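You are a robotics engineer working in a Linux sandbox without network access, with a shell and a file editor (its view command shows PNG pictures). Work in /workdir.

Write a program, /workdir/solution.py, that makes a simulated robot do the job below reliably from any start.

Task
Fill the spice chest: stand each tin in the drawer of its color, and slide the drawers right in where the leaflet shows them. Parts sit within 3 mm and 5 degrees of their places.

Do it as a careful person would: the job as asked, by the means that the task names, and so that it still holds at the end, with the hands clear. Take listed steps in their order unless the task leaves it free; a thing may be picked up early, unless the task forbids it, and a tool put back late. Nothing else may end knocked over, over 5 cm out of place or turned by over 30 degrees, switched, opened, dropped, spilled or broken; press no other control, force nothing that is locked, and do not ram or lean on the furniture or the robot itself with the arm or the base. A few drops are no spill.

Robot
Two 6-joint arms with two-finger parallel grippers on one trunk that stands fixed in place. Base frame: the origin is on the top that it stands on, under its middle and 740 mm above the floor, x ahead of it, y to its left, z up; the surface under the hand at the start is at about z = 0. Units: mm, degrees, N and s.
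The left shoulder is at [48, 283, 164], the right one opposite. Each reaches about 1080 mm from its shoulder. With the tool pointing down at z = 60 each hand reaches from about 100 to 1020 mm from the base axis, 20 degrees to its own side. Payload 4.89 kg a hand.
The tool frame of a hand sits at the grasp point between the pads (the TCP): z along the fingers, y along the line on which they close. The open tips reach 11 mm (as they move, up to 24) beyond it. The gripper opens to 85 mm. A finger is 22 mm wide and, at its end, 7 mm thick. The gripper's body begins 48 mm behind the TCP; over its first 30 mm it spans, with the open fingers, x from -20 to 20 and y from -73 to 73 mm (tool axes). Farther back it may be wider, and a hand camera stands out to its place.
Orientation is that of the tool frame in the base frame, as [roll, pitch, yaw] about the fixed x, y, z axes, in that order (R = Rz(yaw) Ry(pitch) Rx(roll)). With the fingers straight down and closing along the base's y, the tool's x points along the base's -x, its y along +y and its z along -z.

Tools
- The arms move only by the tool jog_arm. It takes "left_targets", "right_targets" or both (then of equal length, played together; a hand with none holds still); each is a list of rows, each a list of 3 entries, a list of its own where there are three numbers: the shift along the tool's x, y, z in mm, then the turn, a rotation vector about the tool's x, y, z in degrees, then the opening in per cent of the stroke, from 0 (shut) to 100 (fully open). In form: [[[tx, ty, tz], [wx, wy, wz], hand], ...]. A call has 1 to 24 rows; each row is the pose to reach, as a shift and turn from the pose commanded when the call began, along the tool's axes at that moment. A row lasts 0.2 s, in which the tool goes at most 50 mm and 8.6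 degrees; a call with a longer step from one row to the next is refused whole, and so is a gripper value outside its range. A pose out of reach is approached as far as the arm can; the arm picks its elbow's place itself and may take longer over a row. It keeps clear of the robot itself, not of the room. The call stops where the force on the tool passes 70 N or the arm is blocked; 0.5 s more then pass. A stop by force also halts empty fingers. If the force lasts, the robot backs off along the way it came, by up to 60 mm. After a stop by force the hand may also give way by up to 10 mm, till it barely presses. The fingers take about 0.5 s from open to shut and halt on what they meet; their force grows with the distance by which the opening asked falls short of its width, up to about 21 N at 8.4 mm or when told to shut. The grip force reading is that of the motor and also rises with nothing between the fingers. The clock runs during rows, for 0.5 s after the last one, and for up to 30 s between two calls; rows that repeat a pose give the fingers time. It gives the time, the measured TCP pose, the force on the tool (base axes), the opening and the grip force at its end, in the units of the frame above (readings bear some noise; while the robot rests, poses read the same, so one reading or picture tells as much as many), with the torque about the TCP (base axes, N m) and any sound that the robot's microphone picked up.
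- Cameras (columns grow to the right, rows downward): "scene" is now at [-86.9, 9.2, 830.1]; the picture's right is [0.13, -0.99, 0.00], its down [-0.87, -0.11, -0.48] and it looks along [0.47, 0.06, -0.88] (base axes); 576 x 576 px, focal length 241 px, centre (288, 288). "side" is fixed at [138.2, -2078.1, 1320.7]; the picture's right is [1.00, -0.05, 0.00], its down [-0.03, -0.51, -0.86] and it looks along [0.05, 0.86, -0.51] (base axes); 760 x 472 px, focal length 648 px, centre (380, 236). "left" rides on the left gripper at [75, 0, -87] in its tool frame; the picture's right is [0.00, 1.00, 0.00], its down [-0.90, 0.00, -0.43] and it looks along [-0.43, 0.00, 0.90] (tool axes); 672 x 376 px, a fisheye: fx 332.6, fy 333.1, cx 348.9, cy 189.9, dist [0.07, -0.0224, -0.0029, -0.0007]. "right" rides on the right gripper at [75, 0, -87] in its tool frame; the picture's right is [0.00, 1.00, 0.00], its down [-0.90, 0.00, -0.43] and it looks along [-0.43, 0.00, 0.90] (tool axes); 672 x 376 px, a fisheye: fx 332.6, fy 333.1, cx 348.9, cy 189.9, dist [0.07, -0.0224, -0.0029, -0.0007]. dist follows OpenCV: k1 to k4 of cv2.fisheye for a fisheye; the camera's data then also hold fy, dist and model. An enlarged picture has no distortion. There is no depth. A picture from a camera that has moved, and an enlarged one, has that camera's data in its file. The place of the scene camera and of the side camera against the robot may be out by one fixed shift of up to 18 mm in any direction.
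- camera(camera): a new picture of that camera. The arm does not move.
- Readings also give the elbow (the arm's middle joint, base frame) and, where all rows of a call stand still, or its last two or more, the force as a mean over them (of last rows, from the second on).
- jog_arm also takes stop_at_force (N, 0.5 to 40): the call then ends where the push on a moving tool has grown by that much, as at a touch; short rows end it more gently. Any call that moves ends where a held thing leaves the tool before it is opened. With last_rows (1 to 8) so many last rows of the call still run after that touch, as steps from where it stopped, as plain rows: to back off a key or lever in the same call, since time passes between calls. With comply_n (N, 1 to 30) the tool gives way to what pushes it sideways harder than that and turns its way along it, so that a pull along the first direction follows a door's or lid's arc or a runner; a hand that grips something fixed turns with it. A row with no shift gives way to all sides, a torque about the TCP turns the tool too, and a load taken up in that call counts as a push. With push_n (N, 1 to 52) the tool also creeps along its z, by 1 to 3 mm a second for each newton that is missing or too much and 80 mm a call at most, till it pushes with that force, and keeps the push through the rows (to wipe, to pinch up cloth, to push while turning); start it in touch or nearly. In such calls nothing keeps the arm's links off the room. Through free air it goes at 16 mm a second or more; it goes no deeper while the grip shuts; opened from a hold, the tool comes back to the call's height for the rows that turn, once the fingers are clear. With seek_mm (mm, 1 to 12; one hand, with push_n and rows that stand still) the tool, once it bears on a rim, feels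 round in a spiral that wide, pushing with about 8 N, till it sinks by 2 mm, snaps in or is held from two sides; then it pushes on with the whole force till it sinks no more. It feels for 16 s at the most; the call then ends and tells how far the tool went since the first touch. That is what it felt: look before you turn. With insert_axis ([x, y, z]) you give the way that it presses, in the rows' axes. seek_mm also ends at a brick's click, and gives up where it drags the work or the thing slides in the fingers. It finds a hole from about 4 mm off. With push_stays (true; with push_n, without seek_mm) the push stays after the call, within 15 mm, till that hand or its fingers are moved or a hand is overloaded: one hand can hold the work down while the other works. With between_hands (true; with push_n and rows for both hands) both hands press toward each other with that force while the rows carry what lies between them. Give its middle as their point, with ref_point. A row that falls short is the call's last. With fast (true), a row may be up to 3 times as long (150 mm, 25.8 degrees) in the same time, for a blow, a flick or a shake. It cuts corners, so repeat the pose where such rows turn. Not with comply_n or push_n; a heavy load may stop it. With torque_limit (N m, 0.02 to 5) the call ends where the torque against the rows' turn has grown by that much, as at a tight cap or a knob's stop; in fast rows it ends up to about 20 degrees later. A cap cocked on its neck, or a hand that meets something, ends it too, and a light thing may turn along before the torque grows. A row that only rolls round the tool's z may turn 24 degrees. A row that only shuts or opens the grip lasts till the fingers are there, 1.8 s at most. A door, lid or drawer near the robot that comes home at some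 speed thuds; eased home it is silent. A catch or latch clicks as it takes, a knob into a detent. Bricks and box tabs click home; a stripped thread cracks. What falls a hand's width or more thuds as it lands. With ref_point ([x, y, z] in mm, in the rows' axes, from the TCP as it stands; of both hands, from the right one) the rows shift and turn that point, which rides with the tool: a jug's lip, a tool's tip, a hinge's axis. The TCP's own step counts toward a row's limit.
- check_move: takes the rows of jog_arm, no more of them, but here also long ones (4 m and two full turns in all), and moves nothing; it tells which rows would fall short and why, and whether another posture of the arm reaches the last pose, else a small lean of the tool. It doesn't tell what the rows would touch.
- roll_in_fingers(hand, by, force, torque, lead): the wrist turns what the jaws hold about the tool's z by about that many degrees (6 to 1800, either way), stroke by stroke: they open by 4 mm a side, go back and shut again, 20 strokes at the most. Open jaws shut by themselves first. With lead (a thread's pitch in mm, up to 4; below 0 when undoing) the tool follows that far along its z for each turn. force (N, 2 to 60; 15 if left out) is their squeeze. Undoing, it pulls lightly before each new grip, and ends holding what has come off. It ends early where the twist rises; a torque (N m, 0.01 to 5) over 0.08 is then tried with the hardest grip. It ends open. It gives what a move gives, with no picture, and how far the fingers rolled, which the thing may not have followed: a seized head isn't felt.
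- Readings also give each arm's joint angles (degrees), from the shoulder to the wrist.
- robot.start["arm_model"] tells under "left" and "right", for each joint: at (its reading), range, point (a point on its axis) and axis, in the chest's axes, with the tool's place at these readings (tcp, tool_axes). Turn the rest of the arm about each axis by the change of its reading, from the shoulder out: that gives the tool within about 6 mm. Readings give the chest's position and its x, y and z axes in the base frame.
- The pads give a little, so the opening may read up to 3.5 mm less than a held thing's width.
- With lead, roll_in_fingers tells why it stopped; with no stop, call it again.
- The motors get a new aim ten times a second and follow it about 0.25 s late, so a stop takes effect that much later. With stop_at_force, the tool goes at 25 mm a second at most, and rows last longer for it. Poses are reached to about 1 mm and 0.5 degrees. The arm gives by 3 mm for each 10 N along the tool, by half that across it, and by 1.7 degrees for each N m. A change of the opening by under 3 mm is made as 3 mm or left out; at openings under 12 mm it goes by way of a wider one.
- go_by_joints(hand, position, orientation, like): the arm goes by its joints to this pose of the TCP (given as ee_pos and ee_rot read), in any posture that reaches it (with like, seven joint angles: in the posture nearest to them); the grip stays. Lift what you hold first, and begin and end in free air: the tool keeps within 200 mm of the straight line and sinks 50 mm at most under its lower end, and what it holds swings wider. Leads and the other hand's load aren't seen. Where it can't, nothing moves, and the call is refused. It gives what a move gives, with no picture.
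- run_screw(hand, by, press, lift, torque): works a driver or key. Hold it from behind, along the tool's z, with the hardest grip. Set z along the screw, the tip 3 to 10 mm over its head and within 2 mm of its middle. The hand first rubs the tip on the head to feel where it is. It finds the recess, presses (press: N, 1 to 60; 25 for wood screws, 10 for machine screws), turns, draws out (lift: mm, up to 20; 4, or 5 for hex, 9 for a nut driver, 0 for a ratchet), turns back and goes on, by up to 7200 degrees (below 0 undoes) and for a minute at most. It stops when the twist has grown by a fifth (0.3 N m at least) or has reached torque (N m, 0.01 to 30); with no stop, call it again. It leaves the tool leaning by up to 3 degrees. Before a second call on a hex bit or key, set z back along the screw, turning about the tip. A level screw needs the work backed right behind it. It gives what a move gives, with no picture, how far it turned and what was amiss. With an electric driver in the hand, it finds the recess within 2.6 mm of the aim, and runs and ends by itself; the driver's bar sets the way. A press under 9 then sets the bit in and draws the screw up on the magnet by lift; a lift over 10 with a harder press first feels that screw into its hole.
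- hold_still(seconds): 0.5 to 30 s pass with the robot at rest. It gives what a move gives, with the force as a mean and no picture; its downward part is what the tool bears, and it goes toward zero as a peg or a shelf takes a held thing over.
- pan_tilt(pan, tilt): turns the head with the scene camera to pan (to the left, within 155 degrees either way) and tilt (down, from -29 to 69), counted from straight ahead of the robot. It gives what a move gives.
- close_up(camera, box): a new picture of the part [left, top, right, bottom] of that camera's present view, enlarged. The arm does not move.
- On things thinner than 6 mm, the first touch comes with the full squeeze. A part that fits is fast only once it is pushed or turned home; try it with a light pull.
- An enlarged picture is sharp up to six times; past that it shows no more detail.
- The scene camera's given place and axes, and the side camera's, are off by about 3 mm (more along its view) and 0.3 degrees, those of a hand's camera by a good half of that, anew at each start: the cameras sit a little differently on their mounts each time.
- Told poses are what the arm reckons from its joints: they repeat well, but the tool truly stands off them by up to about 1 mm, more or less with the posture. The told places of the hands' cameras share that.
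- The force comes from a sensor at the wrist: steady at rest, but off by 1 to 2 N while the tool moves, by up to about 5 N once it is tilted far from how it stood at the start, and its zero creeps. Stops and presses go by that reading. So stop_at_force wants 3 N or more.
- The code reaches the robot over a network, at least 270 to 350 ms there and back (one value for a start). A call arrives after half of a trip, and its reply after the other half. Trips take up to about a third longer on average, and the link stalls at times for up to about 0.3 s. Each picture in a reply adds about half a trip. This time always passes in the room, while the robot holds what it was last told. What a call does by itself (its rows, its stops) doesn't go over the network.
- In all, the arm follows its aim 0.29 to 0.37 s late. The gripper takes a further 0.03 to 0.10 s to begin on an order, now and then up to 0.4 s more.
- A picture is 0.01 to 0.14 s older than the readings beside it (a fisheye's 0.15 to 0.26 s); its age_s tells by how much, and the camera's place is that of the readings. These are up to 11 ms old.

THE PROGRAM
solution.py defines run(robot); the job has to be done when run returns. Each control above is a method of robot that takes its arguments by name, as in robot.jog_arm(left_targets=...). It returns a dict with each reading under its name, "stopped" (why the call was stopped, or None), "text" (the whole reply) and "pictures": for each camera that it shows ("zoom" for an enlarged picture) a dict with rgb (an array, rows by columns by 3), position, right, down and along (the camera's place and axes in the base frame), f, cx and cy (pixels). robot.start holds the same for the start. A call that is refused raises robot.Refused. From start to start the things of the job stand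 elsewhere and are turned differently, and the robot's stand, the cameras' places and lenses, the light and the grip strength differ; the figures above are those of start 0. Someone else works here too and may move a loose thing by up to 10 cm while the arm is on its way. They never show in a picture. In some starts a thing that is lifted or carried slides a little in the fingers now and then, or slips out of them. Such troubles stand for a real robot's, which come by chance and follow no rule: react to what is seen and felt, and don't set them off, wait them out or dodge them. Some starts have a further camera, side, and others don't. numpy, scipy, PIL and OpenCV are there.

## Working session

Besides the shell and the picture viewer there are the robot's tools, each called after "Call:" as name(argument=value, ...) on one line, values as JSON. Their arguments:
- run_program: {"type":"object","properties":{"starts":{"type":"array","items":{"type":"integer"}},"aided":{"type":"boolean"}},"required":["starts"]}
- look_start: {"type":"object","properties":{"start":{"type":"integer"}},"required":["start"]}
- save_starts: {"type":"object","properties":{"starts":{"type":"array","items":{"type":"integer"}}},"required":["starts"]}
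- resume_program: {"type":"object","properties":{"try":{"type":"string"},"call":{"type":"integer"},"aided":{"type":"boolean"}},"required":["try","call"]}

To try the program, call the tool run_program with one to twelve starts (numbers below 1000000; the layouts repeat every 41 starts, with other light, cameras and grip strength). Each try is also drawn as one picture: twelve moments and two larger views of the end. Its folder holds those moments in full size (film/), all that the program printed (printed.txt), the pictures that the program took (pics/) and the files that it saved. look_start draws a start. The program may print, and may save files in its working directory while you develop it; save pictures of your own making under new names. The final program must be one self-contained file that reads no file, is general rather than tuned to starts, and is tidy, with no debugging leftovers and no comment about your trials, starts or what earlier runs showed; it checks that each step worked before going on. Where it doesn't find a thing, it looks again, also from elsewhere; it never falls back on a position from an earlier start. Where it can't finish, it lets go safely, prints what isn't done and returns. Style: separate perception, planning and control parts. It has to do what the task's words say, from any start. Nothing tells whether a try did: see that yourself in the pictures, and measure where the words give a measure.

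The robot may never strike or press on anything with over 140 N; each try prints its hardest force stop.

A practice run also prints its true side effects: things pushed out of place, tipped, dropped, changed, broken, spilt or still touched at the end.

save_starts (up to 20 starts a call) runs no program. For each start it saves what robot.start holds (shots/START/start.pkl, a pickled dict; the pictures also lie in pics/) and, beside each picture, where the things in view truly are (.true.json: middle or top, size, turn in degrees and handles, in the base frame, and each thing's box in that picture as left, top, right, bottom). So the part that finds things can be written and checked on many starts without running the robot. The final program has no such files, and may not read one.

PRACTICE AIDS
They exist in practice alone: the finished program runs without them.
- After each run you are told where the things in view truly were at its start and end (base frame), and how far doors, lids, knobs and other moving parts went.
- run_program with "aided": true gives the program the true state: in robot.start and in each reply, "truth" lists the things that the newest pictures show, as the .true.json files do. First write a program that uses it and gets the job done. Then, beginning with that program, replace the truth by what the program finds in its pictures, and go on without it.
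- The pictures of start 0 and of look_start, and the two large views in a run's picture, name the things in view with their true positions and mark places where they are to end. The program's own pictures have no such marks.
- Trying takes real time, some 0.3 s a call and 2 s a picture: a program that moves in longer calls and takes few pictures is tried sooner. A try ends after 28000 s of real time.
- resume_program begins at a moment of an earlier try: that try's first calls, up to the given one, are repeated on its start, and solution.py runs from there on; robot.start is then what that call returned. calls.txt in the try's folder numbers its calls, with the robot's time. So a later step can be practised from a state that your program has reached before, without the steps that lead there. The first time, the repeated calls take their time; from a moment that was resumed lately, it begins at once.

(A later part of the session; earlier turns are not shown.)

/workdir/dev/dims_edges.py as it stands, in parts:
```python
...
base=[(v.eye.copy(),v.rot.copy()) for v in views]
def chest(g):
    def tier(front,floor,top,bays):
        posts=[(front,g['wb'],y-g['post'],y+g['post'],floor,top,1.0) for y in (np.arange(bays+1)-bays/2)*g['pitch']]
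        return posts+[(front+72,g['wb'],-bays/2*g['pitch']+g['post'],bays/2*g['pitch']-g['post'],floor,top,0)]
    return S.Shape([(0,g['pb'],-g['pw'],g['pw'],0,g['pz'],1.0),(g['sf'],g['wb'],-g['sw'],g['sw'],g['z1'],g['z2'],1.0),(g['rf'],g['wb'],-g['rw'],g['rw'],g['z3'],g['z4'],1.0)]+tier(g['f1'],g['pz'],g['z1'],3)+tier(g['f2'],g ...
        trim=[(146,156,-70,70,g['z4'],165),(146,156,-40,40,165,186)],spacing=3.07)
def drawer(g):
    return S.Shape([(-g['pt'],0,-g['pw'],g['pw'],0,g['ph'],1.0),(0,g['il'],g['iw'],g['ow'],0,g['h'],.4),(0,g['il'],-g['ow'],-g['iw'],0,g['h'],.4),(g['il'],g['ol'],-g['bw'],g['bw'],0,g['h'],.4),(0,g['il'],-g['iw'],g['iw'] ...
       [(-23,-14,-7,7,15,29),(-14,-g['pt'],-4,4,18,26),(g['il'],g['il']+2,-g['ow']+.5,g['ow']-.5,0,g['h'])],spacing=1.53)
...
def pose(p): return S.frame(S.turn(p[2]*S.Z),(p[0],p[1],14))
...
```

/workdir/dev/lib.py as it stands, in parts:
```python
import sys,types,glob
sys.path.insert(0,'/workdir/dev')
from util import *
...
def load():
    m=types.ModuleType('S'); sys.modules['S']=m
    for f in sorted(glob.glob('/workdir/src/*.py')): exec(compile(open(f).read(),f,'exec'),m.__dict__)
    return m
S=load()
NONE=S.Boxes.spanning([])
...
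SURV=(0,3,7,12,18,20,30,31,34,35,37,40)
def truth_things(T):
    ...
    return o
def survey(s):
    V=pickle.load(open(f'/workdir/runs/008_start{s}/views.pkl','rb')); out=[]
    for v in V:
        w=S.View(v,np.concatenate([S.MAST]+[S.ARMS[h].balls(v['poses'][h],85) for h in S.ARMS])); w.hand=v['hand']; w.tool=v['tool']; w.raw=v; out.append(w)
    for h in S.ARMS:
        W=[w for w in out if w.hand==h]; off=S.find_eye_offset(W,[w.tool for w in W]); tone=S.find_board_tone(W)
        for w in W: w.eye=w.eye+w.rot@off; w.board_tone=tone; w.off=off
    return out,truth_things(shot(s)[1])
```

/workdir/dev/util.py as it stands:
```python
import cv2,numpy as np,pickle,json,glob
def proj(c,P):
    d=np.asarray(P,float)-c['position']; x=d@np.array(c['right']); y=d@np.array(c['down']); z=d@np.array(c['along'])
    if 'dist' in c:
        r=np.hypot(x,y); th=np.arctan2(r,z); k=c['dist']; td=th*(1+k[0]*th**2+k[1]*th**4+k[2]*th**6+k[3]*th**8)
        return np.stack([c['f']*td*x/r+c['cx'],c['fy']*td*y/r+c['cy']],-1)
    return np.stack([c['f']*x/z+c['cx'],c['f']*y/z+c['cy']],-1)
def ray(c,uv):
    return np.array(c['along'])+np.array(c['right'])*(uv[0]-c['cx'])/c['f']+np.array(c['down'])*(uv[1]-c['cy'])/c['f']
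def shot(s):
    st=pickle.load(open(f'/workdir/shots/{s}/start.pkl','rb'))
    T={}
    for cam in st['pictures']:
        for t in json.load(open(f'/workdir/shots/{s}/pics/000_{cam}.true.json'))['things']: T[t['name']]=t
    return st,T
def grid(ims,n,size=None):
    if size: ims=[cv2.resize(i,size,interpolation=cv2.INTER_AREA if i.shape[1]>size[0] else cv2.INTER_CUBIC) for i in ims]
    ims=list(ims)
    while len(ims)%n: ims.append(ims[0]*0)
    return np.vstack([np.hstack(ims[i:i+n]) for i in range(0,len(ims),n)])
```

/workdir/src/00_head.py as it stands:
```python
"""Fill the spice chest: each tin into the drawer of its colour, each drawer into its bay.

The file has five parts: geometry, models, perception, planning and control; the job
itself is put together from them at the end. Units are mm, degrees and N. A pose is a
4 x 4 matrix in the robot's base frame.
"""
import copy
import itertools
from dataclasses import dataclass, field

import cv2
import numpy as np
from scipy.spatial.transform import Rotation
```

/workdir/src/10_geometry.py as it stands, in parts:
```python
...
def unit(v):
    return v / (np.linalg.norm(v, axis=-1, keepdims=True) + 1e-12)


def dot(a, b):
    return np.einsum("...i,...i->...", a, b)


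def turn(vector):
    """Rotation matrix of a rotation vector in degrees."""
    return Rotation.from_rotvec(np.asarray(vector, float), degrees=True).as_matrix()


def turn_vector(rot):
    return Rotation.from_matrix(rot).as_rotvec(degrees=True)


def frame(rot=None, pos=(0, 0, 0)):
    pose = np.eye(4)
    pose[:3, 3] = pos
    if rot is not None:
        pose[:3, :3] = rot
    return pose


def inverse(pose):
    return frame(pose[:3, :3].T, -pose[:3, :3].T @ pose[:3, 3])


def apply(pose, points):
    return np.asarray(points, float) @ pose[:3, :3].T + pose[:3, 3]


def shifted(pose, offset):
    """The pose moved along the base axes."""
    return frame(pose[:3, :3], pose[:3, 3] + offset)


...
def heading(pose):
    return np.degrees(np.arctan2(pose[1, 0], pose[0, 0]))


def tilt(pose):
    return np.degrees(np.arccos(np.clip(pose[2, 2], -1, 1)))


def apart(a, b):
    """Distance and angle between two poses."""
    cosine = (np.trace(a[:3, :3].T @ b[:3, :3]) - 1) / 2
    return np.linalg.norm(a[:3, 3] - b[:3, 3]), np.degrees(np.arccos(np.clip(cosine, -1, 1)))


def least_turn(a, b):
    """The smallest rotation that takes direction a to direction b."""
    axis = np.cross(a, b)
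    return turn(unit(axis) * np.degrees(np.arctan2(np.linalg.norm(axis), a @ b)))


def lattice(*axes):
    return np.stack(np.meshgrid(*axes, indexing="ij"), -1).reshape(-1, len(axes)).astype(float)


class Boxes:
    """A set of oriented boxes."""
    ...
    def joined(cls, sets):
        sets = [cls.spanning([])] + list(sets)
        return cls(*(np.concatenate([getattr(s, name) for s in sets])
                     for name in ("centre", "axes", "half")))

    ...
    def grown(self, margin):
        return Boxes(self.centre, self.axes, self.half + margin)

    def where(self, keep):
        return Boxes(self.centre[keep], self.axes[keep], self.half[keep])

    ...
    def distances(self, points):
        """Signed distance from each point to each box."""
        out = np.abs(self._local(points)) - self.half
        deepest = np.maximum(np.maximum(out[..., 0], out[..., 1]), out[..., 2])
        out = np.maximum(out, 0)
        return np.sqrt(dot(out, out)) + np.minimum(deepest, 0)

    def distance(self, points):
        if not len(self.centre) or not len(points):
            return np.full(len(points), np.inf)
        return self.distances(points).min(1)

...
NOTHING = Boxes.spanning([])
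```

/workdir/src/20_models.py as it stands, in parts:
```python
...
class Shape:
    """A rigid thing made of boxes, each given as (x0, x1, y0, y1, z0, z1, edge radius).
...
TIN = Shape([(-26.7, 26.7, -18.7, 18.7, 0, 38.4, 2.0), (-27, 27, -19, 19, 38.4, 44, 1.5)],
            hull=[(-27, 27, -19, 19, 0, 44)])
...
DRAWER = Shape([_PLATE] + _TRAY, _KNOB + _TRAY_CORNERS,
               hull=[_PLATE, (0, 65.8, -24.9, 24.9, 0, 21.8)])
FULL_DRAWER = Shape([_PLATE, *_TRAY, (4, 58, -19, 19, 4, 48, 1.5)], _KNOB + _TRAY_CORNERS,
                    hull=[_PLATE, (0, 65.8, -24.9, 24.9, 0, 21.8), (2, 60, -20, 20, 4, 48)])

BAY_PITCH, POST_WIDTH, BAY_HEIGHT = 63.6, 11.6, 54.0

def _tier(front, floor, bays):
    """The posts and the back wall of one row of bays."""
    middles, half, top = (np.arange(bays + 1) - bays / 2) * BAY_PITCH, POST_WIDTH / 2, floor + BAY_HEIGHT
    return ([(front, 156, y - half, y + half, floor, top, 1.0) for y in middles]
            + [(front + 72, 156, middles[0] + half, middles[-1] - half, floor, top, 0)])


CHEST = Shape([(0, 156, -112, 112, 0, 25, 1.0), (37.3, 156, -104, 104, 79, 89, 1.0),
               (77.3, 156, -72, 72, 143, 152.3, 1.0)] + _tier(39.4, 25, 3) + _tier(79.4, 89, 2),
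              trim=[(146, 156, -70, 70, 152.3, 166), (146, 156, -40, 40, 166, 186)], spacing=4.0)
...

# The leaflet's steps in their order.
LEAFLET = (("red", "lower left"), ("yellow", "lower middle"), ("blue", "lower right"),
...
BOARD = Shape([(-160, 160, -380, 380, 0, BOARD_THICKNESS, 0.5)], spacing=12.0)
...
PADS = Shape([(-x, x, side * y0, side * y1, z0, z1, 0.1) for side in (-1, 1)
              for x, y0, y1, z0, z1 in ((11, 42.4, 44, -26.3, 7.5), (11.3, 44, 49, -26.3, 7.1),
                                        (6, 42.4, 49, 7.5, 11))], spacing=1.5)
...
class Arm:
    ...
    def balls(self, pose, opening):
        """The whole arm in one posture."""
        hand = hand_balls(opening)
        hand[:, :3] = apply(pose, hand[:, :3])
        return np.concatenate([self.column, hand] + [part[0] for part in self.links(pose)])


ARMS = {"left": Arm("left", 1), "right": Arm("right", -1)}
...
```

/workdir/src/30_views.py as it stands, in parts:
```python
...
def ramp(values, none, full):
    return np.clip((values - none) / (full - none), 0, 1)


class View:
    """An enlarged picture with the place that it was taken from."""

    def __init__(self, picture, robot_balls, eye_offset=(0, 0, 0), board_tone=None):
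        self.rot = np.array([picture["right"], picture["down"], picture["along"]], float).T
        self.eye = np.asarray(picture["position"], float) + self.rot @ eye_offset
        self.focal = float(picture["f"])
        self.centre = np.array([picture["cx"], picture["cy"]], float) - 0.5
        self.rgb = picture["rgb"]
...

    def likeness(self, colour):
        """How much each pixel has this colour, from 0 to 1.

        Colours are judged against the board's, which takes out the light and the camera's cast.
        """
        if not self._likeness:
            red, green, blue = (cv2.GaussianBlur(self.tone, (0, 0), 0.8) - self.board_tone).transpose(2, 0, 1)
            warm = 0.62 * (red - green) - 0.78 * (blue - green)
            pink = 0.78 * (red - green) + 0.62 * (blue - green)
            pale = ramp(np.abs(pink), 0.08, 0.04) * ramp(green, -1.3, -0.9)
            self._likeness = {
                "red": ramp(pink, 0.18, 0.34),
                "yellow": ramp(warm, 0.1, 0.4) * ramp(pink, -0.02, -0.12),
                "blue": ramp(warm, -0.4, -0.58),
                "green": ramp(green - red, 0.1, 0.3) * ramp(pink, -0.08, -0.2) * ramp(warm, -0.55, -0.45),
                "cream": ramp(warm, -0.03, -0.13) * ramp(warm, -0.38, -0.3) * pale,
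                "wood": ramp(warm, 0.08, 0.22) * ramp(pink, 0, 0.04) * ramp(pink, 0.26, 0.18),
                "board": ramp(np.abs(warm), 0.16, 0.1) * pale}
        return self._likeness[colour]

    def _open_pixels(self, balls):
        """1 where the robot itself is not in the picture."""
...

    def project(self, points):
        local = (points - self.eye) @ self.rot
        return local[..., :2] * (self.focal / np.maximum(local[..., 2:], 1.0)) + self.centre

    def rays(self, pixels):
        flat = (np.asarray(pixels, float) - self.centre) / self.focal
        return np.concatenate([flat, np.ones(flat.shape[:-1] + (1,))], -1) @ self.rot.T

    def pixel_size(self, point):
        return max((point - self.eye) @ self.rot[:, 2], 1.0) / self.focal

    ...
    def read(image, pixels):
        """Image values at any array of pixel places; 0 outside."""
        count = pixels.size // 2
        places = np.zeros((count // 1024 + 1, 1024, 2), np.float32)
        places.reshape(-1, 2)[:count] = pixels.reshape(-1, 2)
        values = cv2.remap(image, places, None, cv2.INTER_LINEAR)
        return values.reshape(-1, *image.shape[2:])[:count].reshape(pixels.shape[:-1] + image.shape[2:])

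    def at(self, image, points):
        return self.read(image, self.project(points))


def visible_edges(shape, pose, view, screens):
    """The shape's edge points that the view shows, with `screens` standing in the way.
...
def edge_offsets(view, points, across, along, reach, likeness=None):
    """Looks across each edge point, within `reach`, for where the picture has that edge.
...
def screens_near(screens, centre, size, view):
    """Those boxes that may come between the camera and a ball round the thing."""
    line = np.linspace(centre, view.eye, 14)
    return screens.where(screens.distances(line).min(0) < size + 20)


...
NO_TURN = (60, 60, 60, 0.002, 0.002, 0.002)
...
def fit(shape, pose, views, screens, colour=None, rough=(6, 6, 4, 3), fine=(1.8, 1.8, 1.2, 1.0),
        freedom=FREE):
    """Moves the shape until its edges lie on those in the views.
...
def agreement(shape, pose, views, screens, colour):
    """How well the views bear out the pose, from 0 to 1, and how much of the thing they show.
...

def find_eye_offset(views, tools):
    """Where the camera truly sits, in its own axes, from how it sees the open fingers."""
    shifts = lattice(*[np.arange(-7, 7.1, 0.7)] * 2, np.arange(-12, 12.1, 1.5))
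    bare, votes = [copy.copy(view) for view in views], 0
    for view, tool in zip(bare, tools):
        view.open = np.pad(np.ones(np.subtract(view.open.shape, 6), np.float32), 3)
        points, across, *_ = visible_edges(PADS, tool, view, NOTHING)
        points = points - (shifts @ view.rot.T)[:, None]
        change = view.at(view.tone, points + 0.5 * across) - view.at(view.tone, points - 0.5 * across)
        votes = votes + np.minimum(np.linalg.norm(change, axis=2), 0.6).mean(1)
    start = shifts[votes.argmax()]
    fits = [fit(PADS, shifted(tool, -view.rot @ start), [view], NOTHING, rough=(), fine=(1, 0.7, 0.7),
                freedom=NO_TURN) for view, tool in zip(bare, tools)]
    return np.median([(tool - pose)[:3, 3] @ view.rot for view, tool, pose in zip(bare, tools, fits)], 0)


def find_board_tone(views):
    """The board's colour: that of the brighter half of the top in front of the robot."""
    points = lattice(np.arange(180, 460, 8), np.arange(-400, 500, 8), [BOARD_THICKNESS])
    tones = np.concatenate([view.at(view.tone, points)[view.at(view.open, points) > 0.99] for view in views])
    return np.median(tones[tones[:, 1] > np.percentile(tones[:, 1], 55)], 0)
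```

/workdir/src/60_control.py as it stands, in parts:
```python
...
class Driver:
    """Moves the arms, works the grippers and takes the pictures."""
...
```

```bash
cd /workdir && python3 - <<'E'
s=open('src/30_views.py').read()
a=s.index("class View:"); b=s.index("    def likeness")
s=s[:a]+'''@dataclass
class Camera:
    """A hand's camera: its told place on the tool, how far it truly sits from that place (in
    its own axes), and the board's colour as it sees it."""

    mount: np.ndarray
    offset: np.ndarray = field(default_factory=lambda: np.zeros(3))
    board_tone: np.ndarray = None


def told_pose(picture):
    return frame(np.array([picture["right"], picture["down"], picture["along"]], float).T,
                 picture["position"])


class View:
    """An enlarged picture with the place that it was taken from."""

    def __init__(self, picture, camera, robot_balls):
        self.camera, self.told = camera, told_pose(picture)
        self.rot, self.tool = self.told[:3, :3], self.told @ inverse(camera.mount)
        self.focal = float(picture["f"])
        self.centre = np.array([picture["cx"], picture["cy"]], float) - 0.5
        self.rgb = picture["rgb"]
        self.tone = np.log(cv2.GaussianBlur(self.rgb.astype(np.float32), (0, 0), 0.9) + 10)
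        self.open = self._open_pixels(robot_balls)
        self._likeness = {}

    @property
    def eye(self):
        return self.told[:3, 3] + self.rot @ self.camera.offset

'''+s[b:]
s=s.replace("- self.board_tone).transpose","- self.camera.board_tone).transpose")
s=s.replace("            red, green, blue = (cv2.GaussianBlur(self.tone, (0, 0), 0.8) - self.camera.board_tone).transpose(2, 0, 1)\n","            tone = cv2.GaussianBlur(self.tone, (0, 0), 0.8) - self.camera.board_tone\n            red, green, blue = tone.transpose(2, 0, 1)\n")
a=s.index("def find_eye_offset"); b=s.index("def find_board_tone")
s=s[:a]+'''def find_eye_offset(views):
    """Where the camera truly sits, in its own axes, from how it sees the open fingers."""
    shifts = lattice(*[np.arange(-5.6, 5.7, 0.7)] * 2, np.arange(-9, 9.1, 1.5))
    views, votes = [copy.copy(view) for view in views], 0
    for view in views:
        view.open = np.pad(np.ones(np.subtract(view.open.shape, 6), np.float32), 3)
        points, across, *_ = visible_edges(PADS, view.tool, view, NOTHING)
        points, across = points[::2] - (shifts @ view.rot.T)[:, None], across[::2]
        change = view.at(view.tone, points + 0.5 * across) - view.at(view.tone, points - 0.5 * across)
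        votes = votes + np.minimum(np.linalg.norm(change, axis=2), 0.6).mean(1)
    offsets = []
    for view in views:
        pads = fit(PADS, shifted(view.tool, -view.rot @ shifts[votes.argmax()]), [view], NOTHING,
                   rough=(), fine=(1, 0.7, 0.7), freedom=NO_TURN)
        offsets.append((view.tool - pads)[:3, 3] @ view.rot)
    return views[0].camera.offset + np.median(offsets, 0)


'''+s[b:]
open('src/30_views.py','w').write(s)
s=open('dev/lib.py').read()
a=s.index("def survey")
s=s[:a]+'''def survey(s,run='008'):
    V=pickle.load(open(f'/workdir/runs/{run}_start{s}/views.pkl','rb')); out=[]; st=shot(s%41)[0]
    d=S.Driver(types.SimpleNamespace(start=st))
    cams={h:S.Camera(S.inverse(d.pose(h))@S.told_pose(st['pictures'][h])) for h in S.ARMS}
    for v in V:
        w=S.View(v,cams[v['hand']],np.concatenate([S.MAST]+[S.ARMS[h].balls(v['poses'][h],85) for h in S.ARMS])); w.hand=v['hand']; w.raw=v; out.append(w)
    for h in S.ARMS:
        W=[w for w in out if w.hand==h]; cams[h].offset=S.find_eye_offset(W); cams[h].board_tone=S.find_board_tone(W)
    return out,truth_things(shot(s%41)[1])
'''
open('dev/lib.py','w').write(s)
E
cat > dev/dims2.py <<'E'
import sys,copy; sys.path.insert(0,'/workdir/dev')
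from lib import *
src=open('dev/dims_edges.py').read(); exec(src[src.index('def chest'):src.index('def drawer')])
data=[]
for s in SURV:
    views,T=survey(s)
    if s in (0,7): print([ (S.find_eye_offset([v])-v.camera.offset).round(2) for v in views], views[0].camera.mount[:3,3])
    for v in views: data.append((v,T['chest','wood'][1],s))
cams=sorted({(s,v.hand) for v,_,s in data})
g=dict(pb=156,pw=112,pz=25,f1=39.4,f2=79.4,sf=37.3,rf=77.3,z1=79,z2=89,z3=143,z4=152.3,pitch=63.6,post=5.8,sw=104,rw=72,wb=156)
rng=np.random.default_rng(0)
for m in g: g[m]+=rng.normal()*.01
poses=[S.fit(S.CHEST,p,[v],NONE,'wood') for v,p,s in data]
for it in range(4):
    sh=chest(g); d=[(chest({**g,m:g[m]+1e-7}).spine-sh.spine)/1e-7 for m in g]; n=len(g)
    H=np.zeros((n,n)); B=np.zeros(n); E=[]
    for k,(v,p,s) in enumerate(data):
        q=poses[k]=S.fit(sh,poses[k],[v],NONE,rough=(),fine=(1.5,1.2))
        pt,ac,al,ol,ix=S.visible_edges(sh,q,v,NONE)
        if len(pt)<200: continue
        off,cl=S.edge_offsets(v,pt,ac,al,1.5); w=cl/(1+(off/.8)**2)/1.5**2
        J=np.stack([S.dot(dd[ix]@q[:3,:3].T,ac) for dd in d],1)
        F=v.tool[:3,3]; K=np.hstack([ac,np.cross(pt-F,ac)*np.pi/180])
        D=q@S.inverse(p); cur=np.r_[S.apply(D,F)-F,S.turn_vector(D[:3,:3])]; pr=np.diag(1/np.array([.6,.6,.6,.2,.2,.2])**2); E.append(cur)
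        Kk=np.linalg.inv((K.T*w)@K+pr); JK=(J.T*w)@K
        H+=(J.T*w)@J-JK@Kk@JK.T; B+=J.T@(w*off)-JK@Kk@(K.T@(w*off)-pr@cur)
    pr=np.array([1e3 if m in('pb','pw') else .1 for m in g])
    x=np.linalg.solve(H+np.diag(pr),B)
    for j,m in enumerate(g): g[m]+=x[j]
    print({m:round(float(x),1) for m,x in g.items()},np.mean(E,0),np.std(E,0))
E
python3 dev/dims2.py
```

```text
[array([-0.03,  0.02, -0.02]), array([ 0.01, -0.02,  0.01]), array([ 0.,  0., -0.]), array([ 0.  ,  0.03, -0.04]), array([ 0., -0.,  0.]), array([ 0.01, -0.02,  0.09])] [ 74.95  -0.3  -87.17]
[array([-0.02,  0.04, -0.08]), array([ 0.01, -0.02,  0.01]), array([-0., -0.,  0.]), array([-0.  ,  0.  , -0.03]), array([-0.  ,  0.01, -0.01]), array([ 0.01, -0.01,  0.05])] [ 74.7  -0.1 -87.5]
{'pb': 156.0, 'pw': 112.1, 'pz': 24.2, 'f1': 39.8, 'f2': 79.9, 'sf': 37.5, 'rf': 77.9, 'z1': 77.8, 'z2': 87.8, 'z3': 141.0, 'z4': 151.1, 'pitch': 63.6, 'post': 5.7, 'sw': 104.0, 'rw': 72.1, 'wb': 156.4} [-0.86 -0.96 -2.64  0.15 -0.44  0.1 ] [3.48 1.84 4.05 0.39 0.49 0.16]
{'pb': 156.0, 'pw': 112.1, 'pz': 24.0, 'f1': 39.9, 'f2': 80.1, 'sf': 37.6, 'rf': 78.1, 'z1': 77.7, 'z2': 87.6, 'z3': 140.6, 'z4': 150.9, 'pitch': 63.7, 'post': 5.7, 'sw': 104.0, 'rw': 72.2, 'wb': 156.6} [-0.75 -0.77 -0.65  0.09 -0.32  0.08] [3.12 1.41 3.62 0.28 0.43 0.14]
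{'pb': 156.0, 'pw': 112.2, 'pz': 23.9, 'f1': 39.9, 'f2': 80.1, 'sf': 37.6, 'rf': 78.2, 'z1': 77.7, 'z2': 87.6, 'z3': 140.5, 'z4': 150.8, 'pitch': 63.7, 'post': 5.7, 'sw': 104.0, 'rw': 72.2, 'wb': 156.7} [-0.87 -0.73 -0.5   0.09 -0.34  0.08] [3.06 1.33 3.55 0.26 0.4  0.13]
{'pb': 156.0, 'pw': 112.2, 'pz': 23.9, 'f1': 40.0, 'f2': 80.2, 'sf': 37.6, 'rf': 78.2, 'z1': 77.7, 'z2': 87.5, 'z3': 140.5, 'z4': 150.8, 'pitch': 63.7, 'post': 5.7, 'sw': 104.0, 'rw': 72.2, 'wb': 156.7} [-0.81 -0.73 -0.47  0.09 -0.33  0.08] [3.09 1.29 3.56 0.26 0.4  0.13]
```

```bash
cd /workdir && python3 - <<'E'
s=open('src/20_models.py').read()
a=s.index("CHEST = Shape"); b=s.index("# The leaflet's steps")
s=s[:a]+'''CHEST = Shape([(0, 156, -112, 112, 0, 24, 1.0), (37.6, 156, -104, 104, 77.8, 87.8, 1.0),
               (78, 156, -72, 72, 141.6, 151.3, 1.0)] + _tier(40, 24, 3) + _tier(80, 87.8, 2),
              trim=[(146, 156, -70, 70, 151.3, 166), (146, 156, -40, 40, 166, 186)], spacing=4.0)
BAYS = {"lower left": (40, BAY_PITCH, 24), "lower middle": (40, 0, 24),
        "lower right": (40, -BAY_PITCH, 24),
        "upper left": (80, BAY_PITCH / 2, 87.8), "upper right": (80, -BAY_PITCH / 2, 87.8)}

'''+s[b:]
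s=s.replace("63.6, 11.6, 54.0","63.7, 11.6, 53.8")
open('src/20_models.py','w').write(s)
E
cat > src/35_finding.py <<'E'


# ======================================================================================
# Perception: finding things
# ======================================================================================

ACCEPTED, SURE = 0.5, 0.68


def spun(ups, step, span=360):
    """Rotations that bring each of a thing's own directions upward, at every heading."""
    return [turn(yaw * Z) @ least_turn(unit(np.asarray(up, float)), Z)
            for up in ups for yaw in np.arange(0, span, step)]


def leaning(count):
    """Upward directions of a thing that stands, or leans over an edge."""
    return [Z] + [turn(a * Z) @ turn(19 * X) @ Z for a in np.arange(count) * 360 / count]


def all_round(count):
    """Directions spread evenly over the sphere."""
    z, angle = np.linspace(-1, 1, 2 * count + 1)[1::2], np.arange(count) * np.pi * (3 - 5 ** 0.5)
    return np.column_stack([np.sqrt(1 - z * z) * np.cos(angle), np.sqrt(1 - z * z) * np.sin(angle), z])


# For each shape the turns that it is likely to have, then all that it can have.
TURNS = {TIN: (spun(leaning(6) + [X, Y], 15, 180), spun([u for u in all_round(70) if u[2] > 0], 15, 180)),
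         DRAWER: (spun(leaning(6), 15), spun(all_round(50), 18)),
         FULL_DRAWER: (spun(leaning(6), 15), spun(all_round(50), 18)),
         CHEST: ([turn(yaw * Z) for yaw in range(-15, 16, 5)], spun([Z], 6))}


def silhouette(view, boxes):
    mask = np.zeros(view.open.shape, np.uint8)
    for centre, axes, half in zip(boxes.centre, boxes.axes, boxes.half):
        corners = centre + (half * lattice(*[(-1, 1)] * 3)) @ axes.T
        if ((corners - view.eye) @ view.rot[:, 2]).min() > 5:
            outline = cv2.convexHull(np.clip(view.project(corners), -5000, 5000).astype(np.int32))
            cv2.fillConvexPoly(mask, outline, 1)
    return mask > 0


@dataclass
class Patch:
    """A patch of one colour in a view: about where it is, its radius and its area."""

    view: View
    spot: np.ndarray
    radius: float
    area: float


def patches(view, colour, explained, ground, lift=25.0):
    """Patches of the colour outside the `explained` boxes, placed `lift` above the `ground`."""
    mask = (view.likeness(colour) * view.open > 0.5) & ~silhouette(view, explained)
    mask = cv2.morphologyEx(mask.astype(np.uint8), cv2.MORPH_CLOSE, np.ones((3, 3)))
    mask = cv2.morphologyEx(mask, cv2.MORPH_OPEN, np.ones((5, 5)))
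    found = []
    for left, top, width, height, count in cv2.connectedComponentsWithStats(mask)[2][1:]:
        if count < 150:
            continue
        ray = unit(view.rays((left + width / 2, top + height / 2)))
        line = view.eye + np.arange(60, 900, 2)[:, None] * ray
        landed = (ground.distance(line) < lift) | (line[:, 2] < lift)
        if landed.any():
            spot = line[landed.argmax()]
            pixel = view.pixel_size(spot)
            found.append(Patch(view, spot, max(width, height) * pixel / 2, count * pixel ** 2))
    return found


def evidence(view, colour, scale, margin):
    """Reduced maps of a view: edges in six directions, then the colour and its absence."""
    def reduced(image):
        return cv2.resize(image, None, fx=scale, fy=scale, interpolation=cv2.INTER_AREA)

    tone, seen, likeness = reduced(view.tone), reduced(view.open), reduced(view.likeness(colour))
    down, right = np.gradient(tone, axis=(0, 1))
    slopes = [np.linalg.norm(np.cos(a) * right + np.sin(a) * down, axis=2) for a in np.arange(6) * np.pi / 6]
    maps = [cv2.dilate(ramp(slopes[k] - slopes[k - 3], 0, 0.1).astype(np.float32), np.ones((2, 2)))
            for k in range(6)] + [likeness, 1 - likeness]
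    unseen = [0.35] * 6 + [0.6, 0.85]
    return np.array([np.pad(cv2.GaussianBlur(image * seen + fill * (1 - seen), (0, 0), 0.6), margin,
                            constant_values=fill) for image, fill in zip(maps, unseen)], np.float32)


def guesses(shape, colour, patch, turns, screens):
    """Slides the shape, in each of the turns, over a patch; gives the best distinct poses."""
    view, cell = patch.view, shape.size / 24
    scale = min(view.pixel_size(patch.spot) / cell, 1.0)
    play = int(np.clip(abs(patch.radius - 0.7 * shape.size) / cell + 6, 6, 24))
    margin = 60 + play
    windows = sliding_window_view(evidence(view, colour, scale, margin), (2 * play + 1,) * 2, axis=(1, 2))
    screens = screens_near(screens, patch.spot, shape.size, view)
    screens = screens.where(screens.distances(patch.spot[None])[0] > 0)
    bare, ranked = view.unmasked(), []
    for rot in turns:
        pose = frame(rot, patch.spot - rot @ shape.middle)
        points, across, _, outline, _ = visible_edges(shape, pose, bare, screens)
        if outline.sum() < 20:
            continue
        points, across, outline = points[::2], across[::2], outline[::2]
        middle = (view.project(points) + 0.5) * scale - 0.5
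        normal = unit(view.project(points + across) - view.project(points))
        direction = np.round(np.arctan2(normal[:, 1], normal[:, 0]) * 6 / np.pi).astype(int) % 6
        score = 0
        for layer, places in ((direction, middle), (6, (middle - 1.5 * normal)[outline]),
                              (7, (middle + 1.5 * normal)[outline])):
            column, row = np.clip(np.round(places).astype(int) + margin - play, 0,
                                  np.subtract(windows.shape[2:0:-1], 1)).T
            score = score + windows[layer, row, column].mean(0)
        row, column = np.unravel_index(score.argmax(), score.shape)
        shift = view.rot[:, :2] @ (column - play, row - play) * view.pixel_size(patch.spot) / scale
        ranked.append((score.max(), shifted(pose, shift)))
    best = []
    for score, pose in sorted(ranked, key=lambda entry: -entry[0]):
        if len(best) < 4 and all(apart(pose, other)[1] > 25 or apart(pose, other)[0] > 20 for _, other in best):
            best.append((score, pose))
    return best


def identify(shapes, colour, patch, views, screens):
    """Which of the shapes the patch is, and how it lies: (agreement, shape, pose)."""
    best = (0.0, None, None)
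    for stage in range(2):
        tried = [(score, shape, pose) for shape in shapes
                 for score, pose in guesses(shape, colour, patch, TURNS[shape][stage], screens)]
        tried.sort(key=lambda entry: -entry[0])
        for score, shape, pose in tried[:5]:
            if score < tried[0][0] - 0.2:
                break
            wide = shape.size / 10
            pose = fit(shape, pose, [patch.view], screens, colour, rough=(wide, wide), fine=(),
                       freedom=(8, 8, 3, 10, 10, 20))
            pose = fit(shape, pose, views, screens, colour)
            quality, shown = agreement(shape, pose, views, screens, colour)
            if shown > 0.35 and quality > best[0]:
                best = (quality, shape, pose)
        if best[0] > SURE or best[0] < 0.25:
            break
    return best
E
python3 - <<'E'
s=open('/workdir/src/30_views.py').read()
s=s.replace('''    def project(self, points):''','''    def unmasked(self):
        """The same view, taking the robot as part of the picture."""
        view = copy.copy(self)
        view.open = np.pad(np.ones(np.subtract(self.open.shape, 6), np.float32), 3)
        return view

    def project(self, points):''')
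s=s.replace("[copy.copy(view) for view in views], 0","[view.unmasked() for view in views], 0").replace("        view.open = np.pad(np.ones(np.subtract(view.open.shape, 6), np.float32), 3)\n        points, across, *_","        points, across, *_")
open('/workdir/src/30_views.py','w').write(s)
s=open('/workdir/src/00_head.py').read()
s=s.replace("import numpy as np\n","import numpy as np\nfrom numpy.lib.stride_tricks import sliding_window_view\n")
open('/workdir/src/00_head.py','w').write(s)
E
cat > /tmp/a.py <<'E'
import sys,time; sys.path.insert(0,'/workdir/dev')
from lib import *
for s in map(int,sys.argv[1:]):
    views,T=survey(s); t0=time.time()
    P=sorted([p for v in views for p in S.patches(v,'wood',NONE,NONE,90)],key=lambda p:-p.area)
    q,sh,ch=S.identify([S.CHEST],'wood',P[0],views,NONE); print(s,'chest',round(q,2),ch[:3,3]-T['chest','wood'][1][:3,3],round(time.time()-t0,1),[round(p.area) for p in P[:8]])
    ground=S.Boxes.joined([S.CHEST.hull.at(ch),S.BOARD.hull.at(T['board','board'][1])])
    found=[]
    for c in ('red','yellow','blue','green','cream'):
        want=[S.TIN,S.DRAWER]; tried=[]
        while want:
            ex=S.Boxes.joined([f[0].hull.at(f[1]).grown(5) for f in found if c in('cream',f[2])])
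            P=[p for v in views for p in S.patches(v,c,ex,ground) if 30<p.spot[0]<ch[0,3]+190 and -560<p.spot[1]-ch[1,3]<640 and p.area>500 and not any(w is p.view and np.linalg.norm(x-p.spot)<15 for w,x in tried)]
            if not P: print('  missing',c,len(want)); break
            p=max(P,key=lambda p:p.area*(p.view.eye[2]-p.spot[2])**3/np.linalg.norm(p.view.eye-p.spot)**3); tried.append((p.view,p.spot)); t0=time.time()
            scr=S.Boxes.joined([S.CHEST.boxes.at(ch)]+[f[0].boxes.at(f[1]) for f in found])
            q,sh,pose=S.identify(want,c,p,views,scr)
            if q<S.ACCEPTED: print('  rej',c,p.spot,round(p.area),round(q,2),round(time.time()-t0,1)); continue
            want.remove(sh); found.append((sh,pose,c)); k='tin' if sh is S.TIN else 'drawer'; _,tp,tt=T[k,c]
            e=S.apply(pose,sh.middle)-S.apply(tp,sh.middle); m=180 if k=='tin' else 360
            print(f'  {c:6}{k:7}{q:.2f}',e,round((S.heading(pose)-S.heading(tp)+m/2)%m-m/2,1),round(S.tilt(pose),1),tt,round(time.time()-t0,1))
E
python3 /tmp/a.py 0 31 35
```

```text
0 chest 0.78 [ 0.48 -0.55  1.71] 0.4 [59265, 54458, 47658, 38163, 36797, 33189, 33027, 27148]
  red   drawer 0.86 [-0.61 -0.73 -1.27] 0.2 0.5 0 0.4
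  red   tin    0.83 [ 0.22  0.11 -1.72] -0.1 1.8 0 0.2
  yellowdrawer 0.87 [-0.12 -0.58 -2.08] -0.1 0.6 0 0.3
  yellowtin    0.82 [ 0.2  -0.28 -0.49] 1.2 2.3 0 0.2
  blue  drawer 0.82 [-0.26 -1.2   0.27] -0.2 17.6 19 0.4
  blue  tin    0.77 [ 0.41 -0.29 -0.76] 0.6 1.3 0 0.3
  green drawer 0.83 [-0.62 -1.34 -1.04] 0.3 10.5 11 0.6
  green tin    0.81 [ 0.12 -0.04 -1.35] 1.1 0.8 0 0.2
  cream drawer 0.76 [-0.25 -0.1   0.02] -1.6 14.0 14 0.9
  cream tin    0.76 [ 0.13 -0.82 -0.32] 0.1 0.9 0 0.4
31 chest 0.35 [-862.73  196.52  -77.74] 1.5 [238538, 51123, 51010, 47915, 43992, 38729, 27928, 27150]
  missing red 2
  missing yellow 2
  missing blue 2
  missing green 2
  missing cream 2
35 chest 0.73 [1.45 0.02 1.21] 0.5 [51548, 44922, 41921, 32832, 31863, 29940, 29612, 24187]
  red   drawer 0.79 [ 1.22 -0.18 -2.87] 0.0 0.6 0 0.5
  red   tin    0.79 [ 1.42  1.24 -2.64] 0.7 1.3 0 0.3
  yellowdrawer 0.81 [ 0.85  0.53 -1.12] 0.1 0.3 0 0.5
  yellowtin    0.82 [ 1.31 -0.43 -1.13] -0.3 1.5 0 0.4
  blue  drawer 0.76 [ 1.38 -1.53 -2.56] -0.1 3.8 0 0.3
  blue  tin    0.72 [ 1.24  0.59 -0.83] 1.5 4.1 0 0.2
  green drawer 0.80 [-0.05 -0.43 -2.06] -0.1 1.5 0 0.3
  green tin    0.72 [ 0.3   0.36 -1.87] -1.7 89.2 90 0.2
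  cream drawer 0.67 [ 0.07 -0.27 -1.28] 0.1 12.1 15 2.2
  cream tin    0.68 [ 1.08 -0.54 -0.22] 0.3 1.1 0 1.1
```

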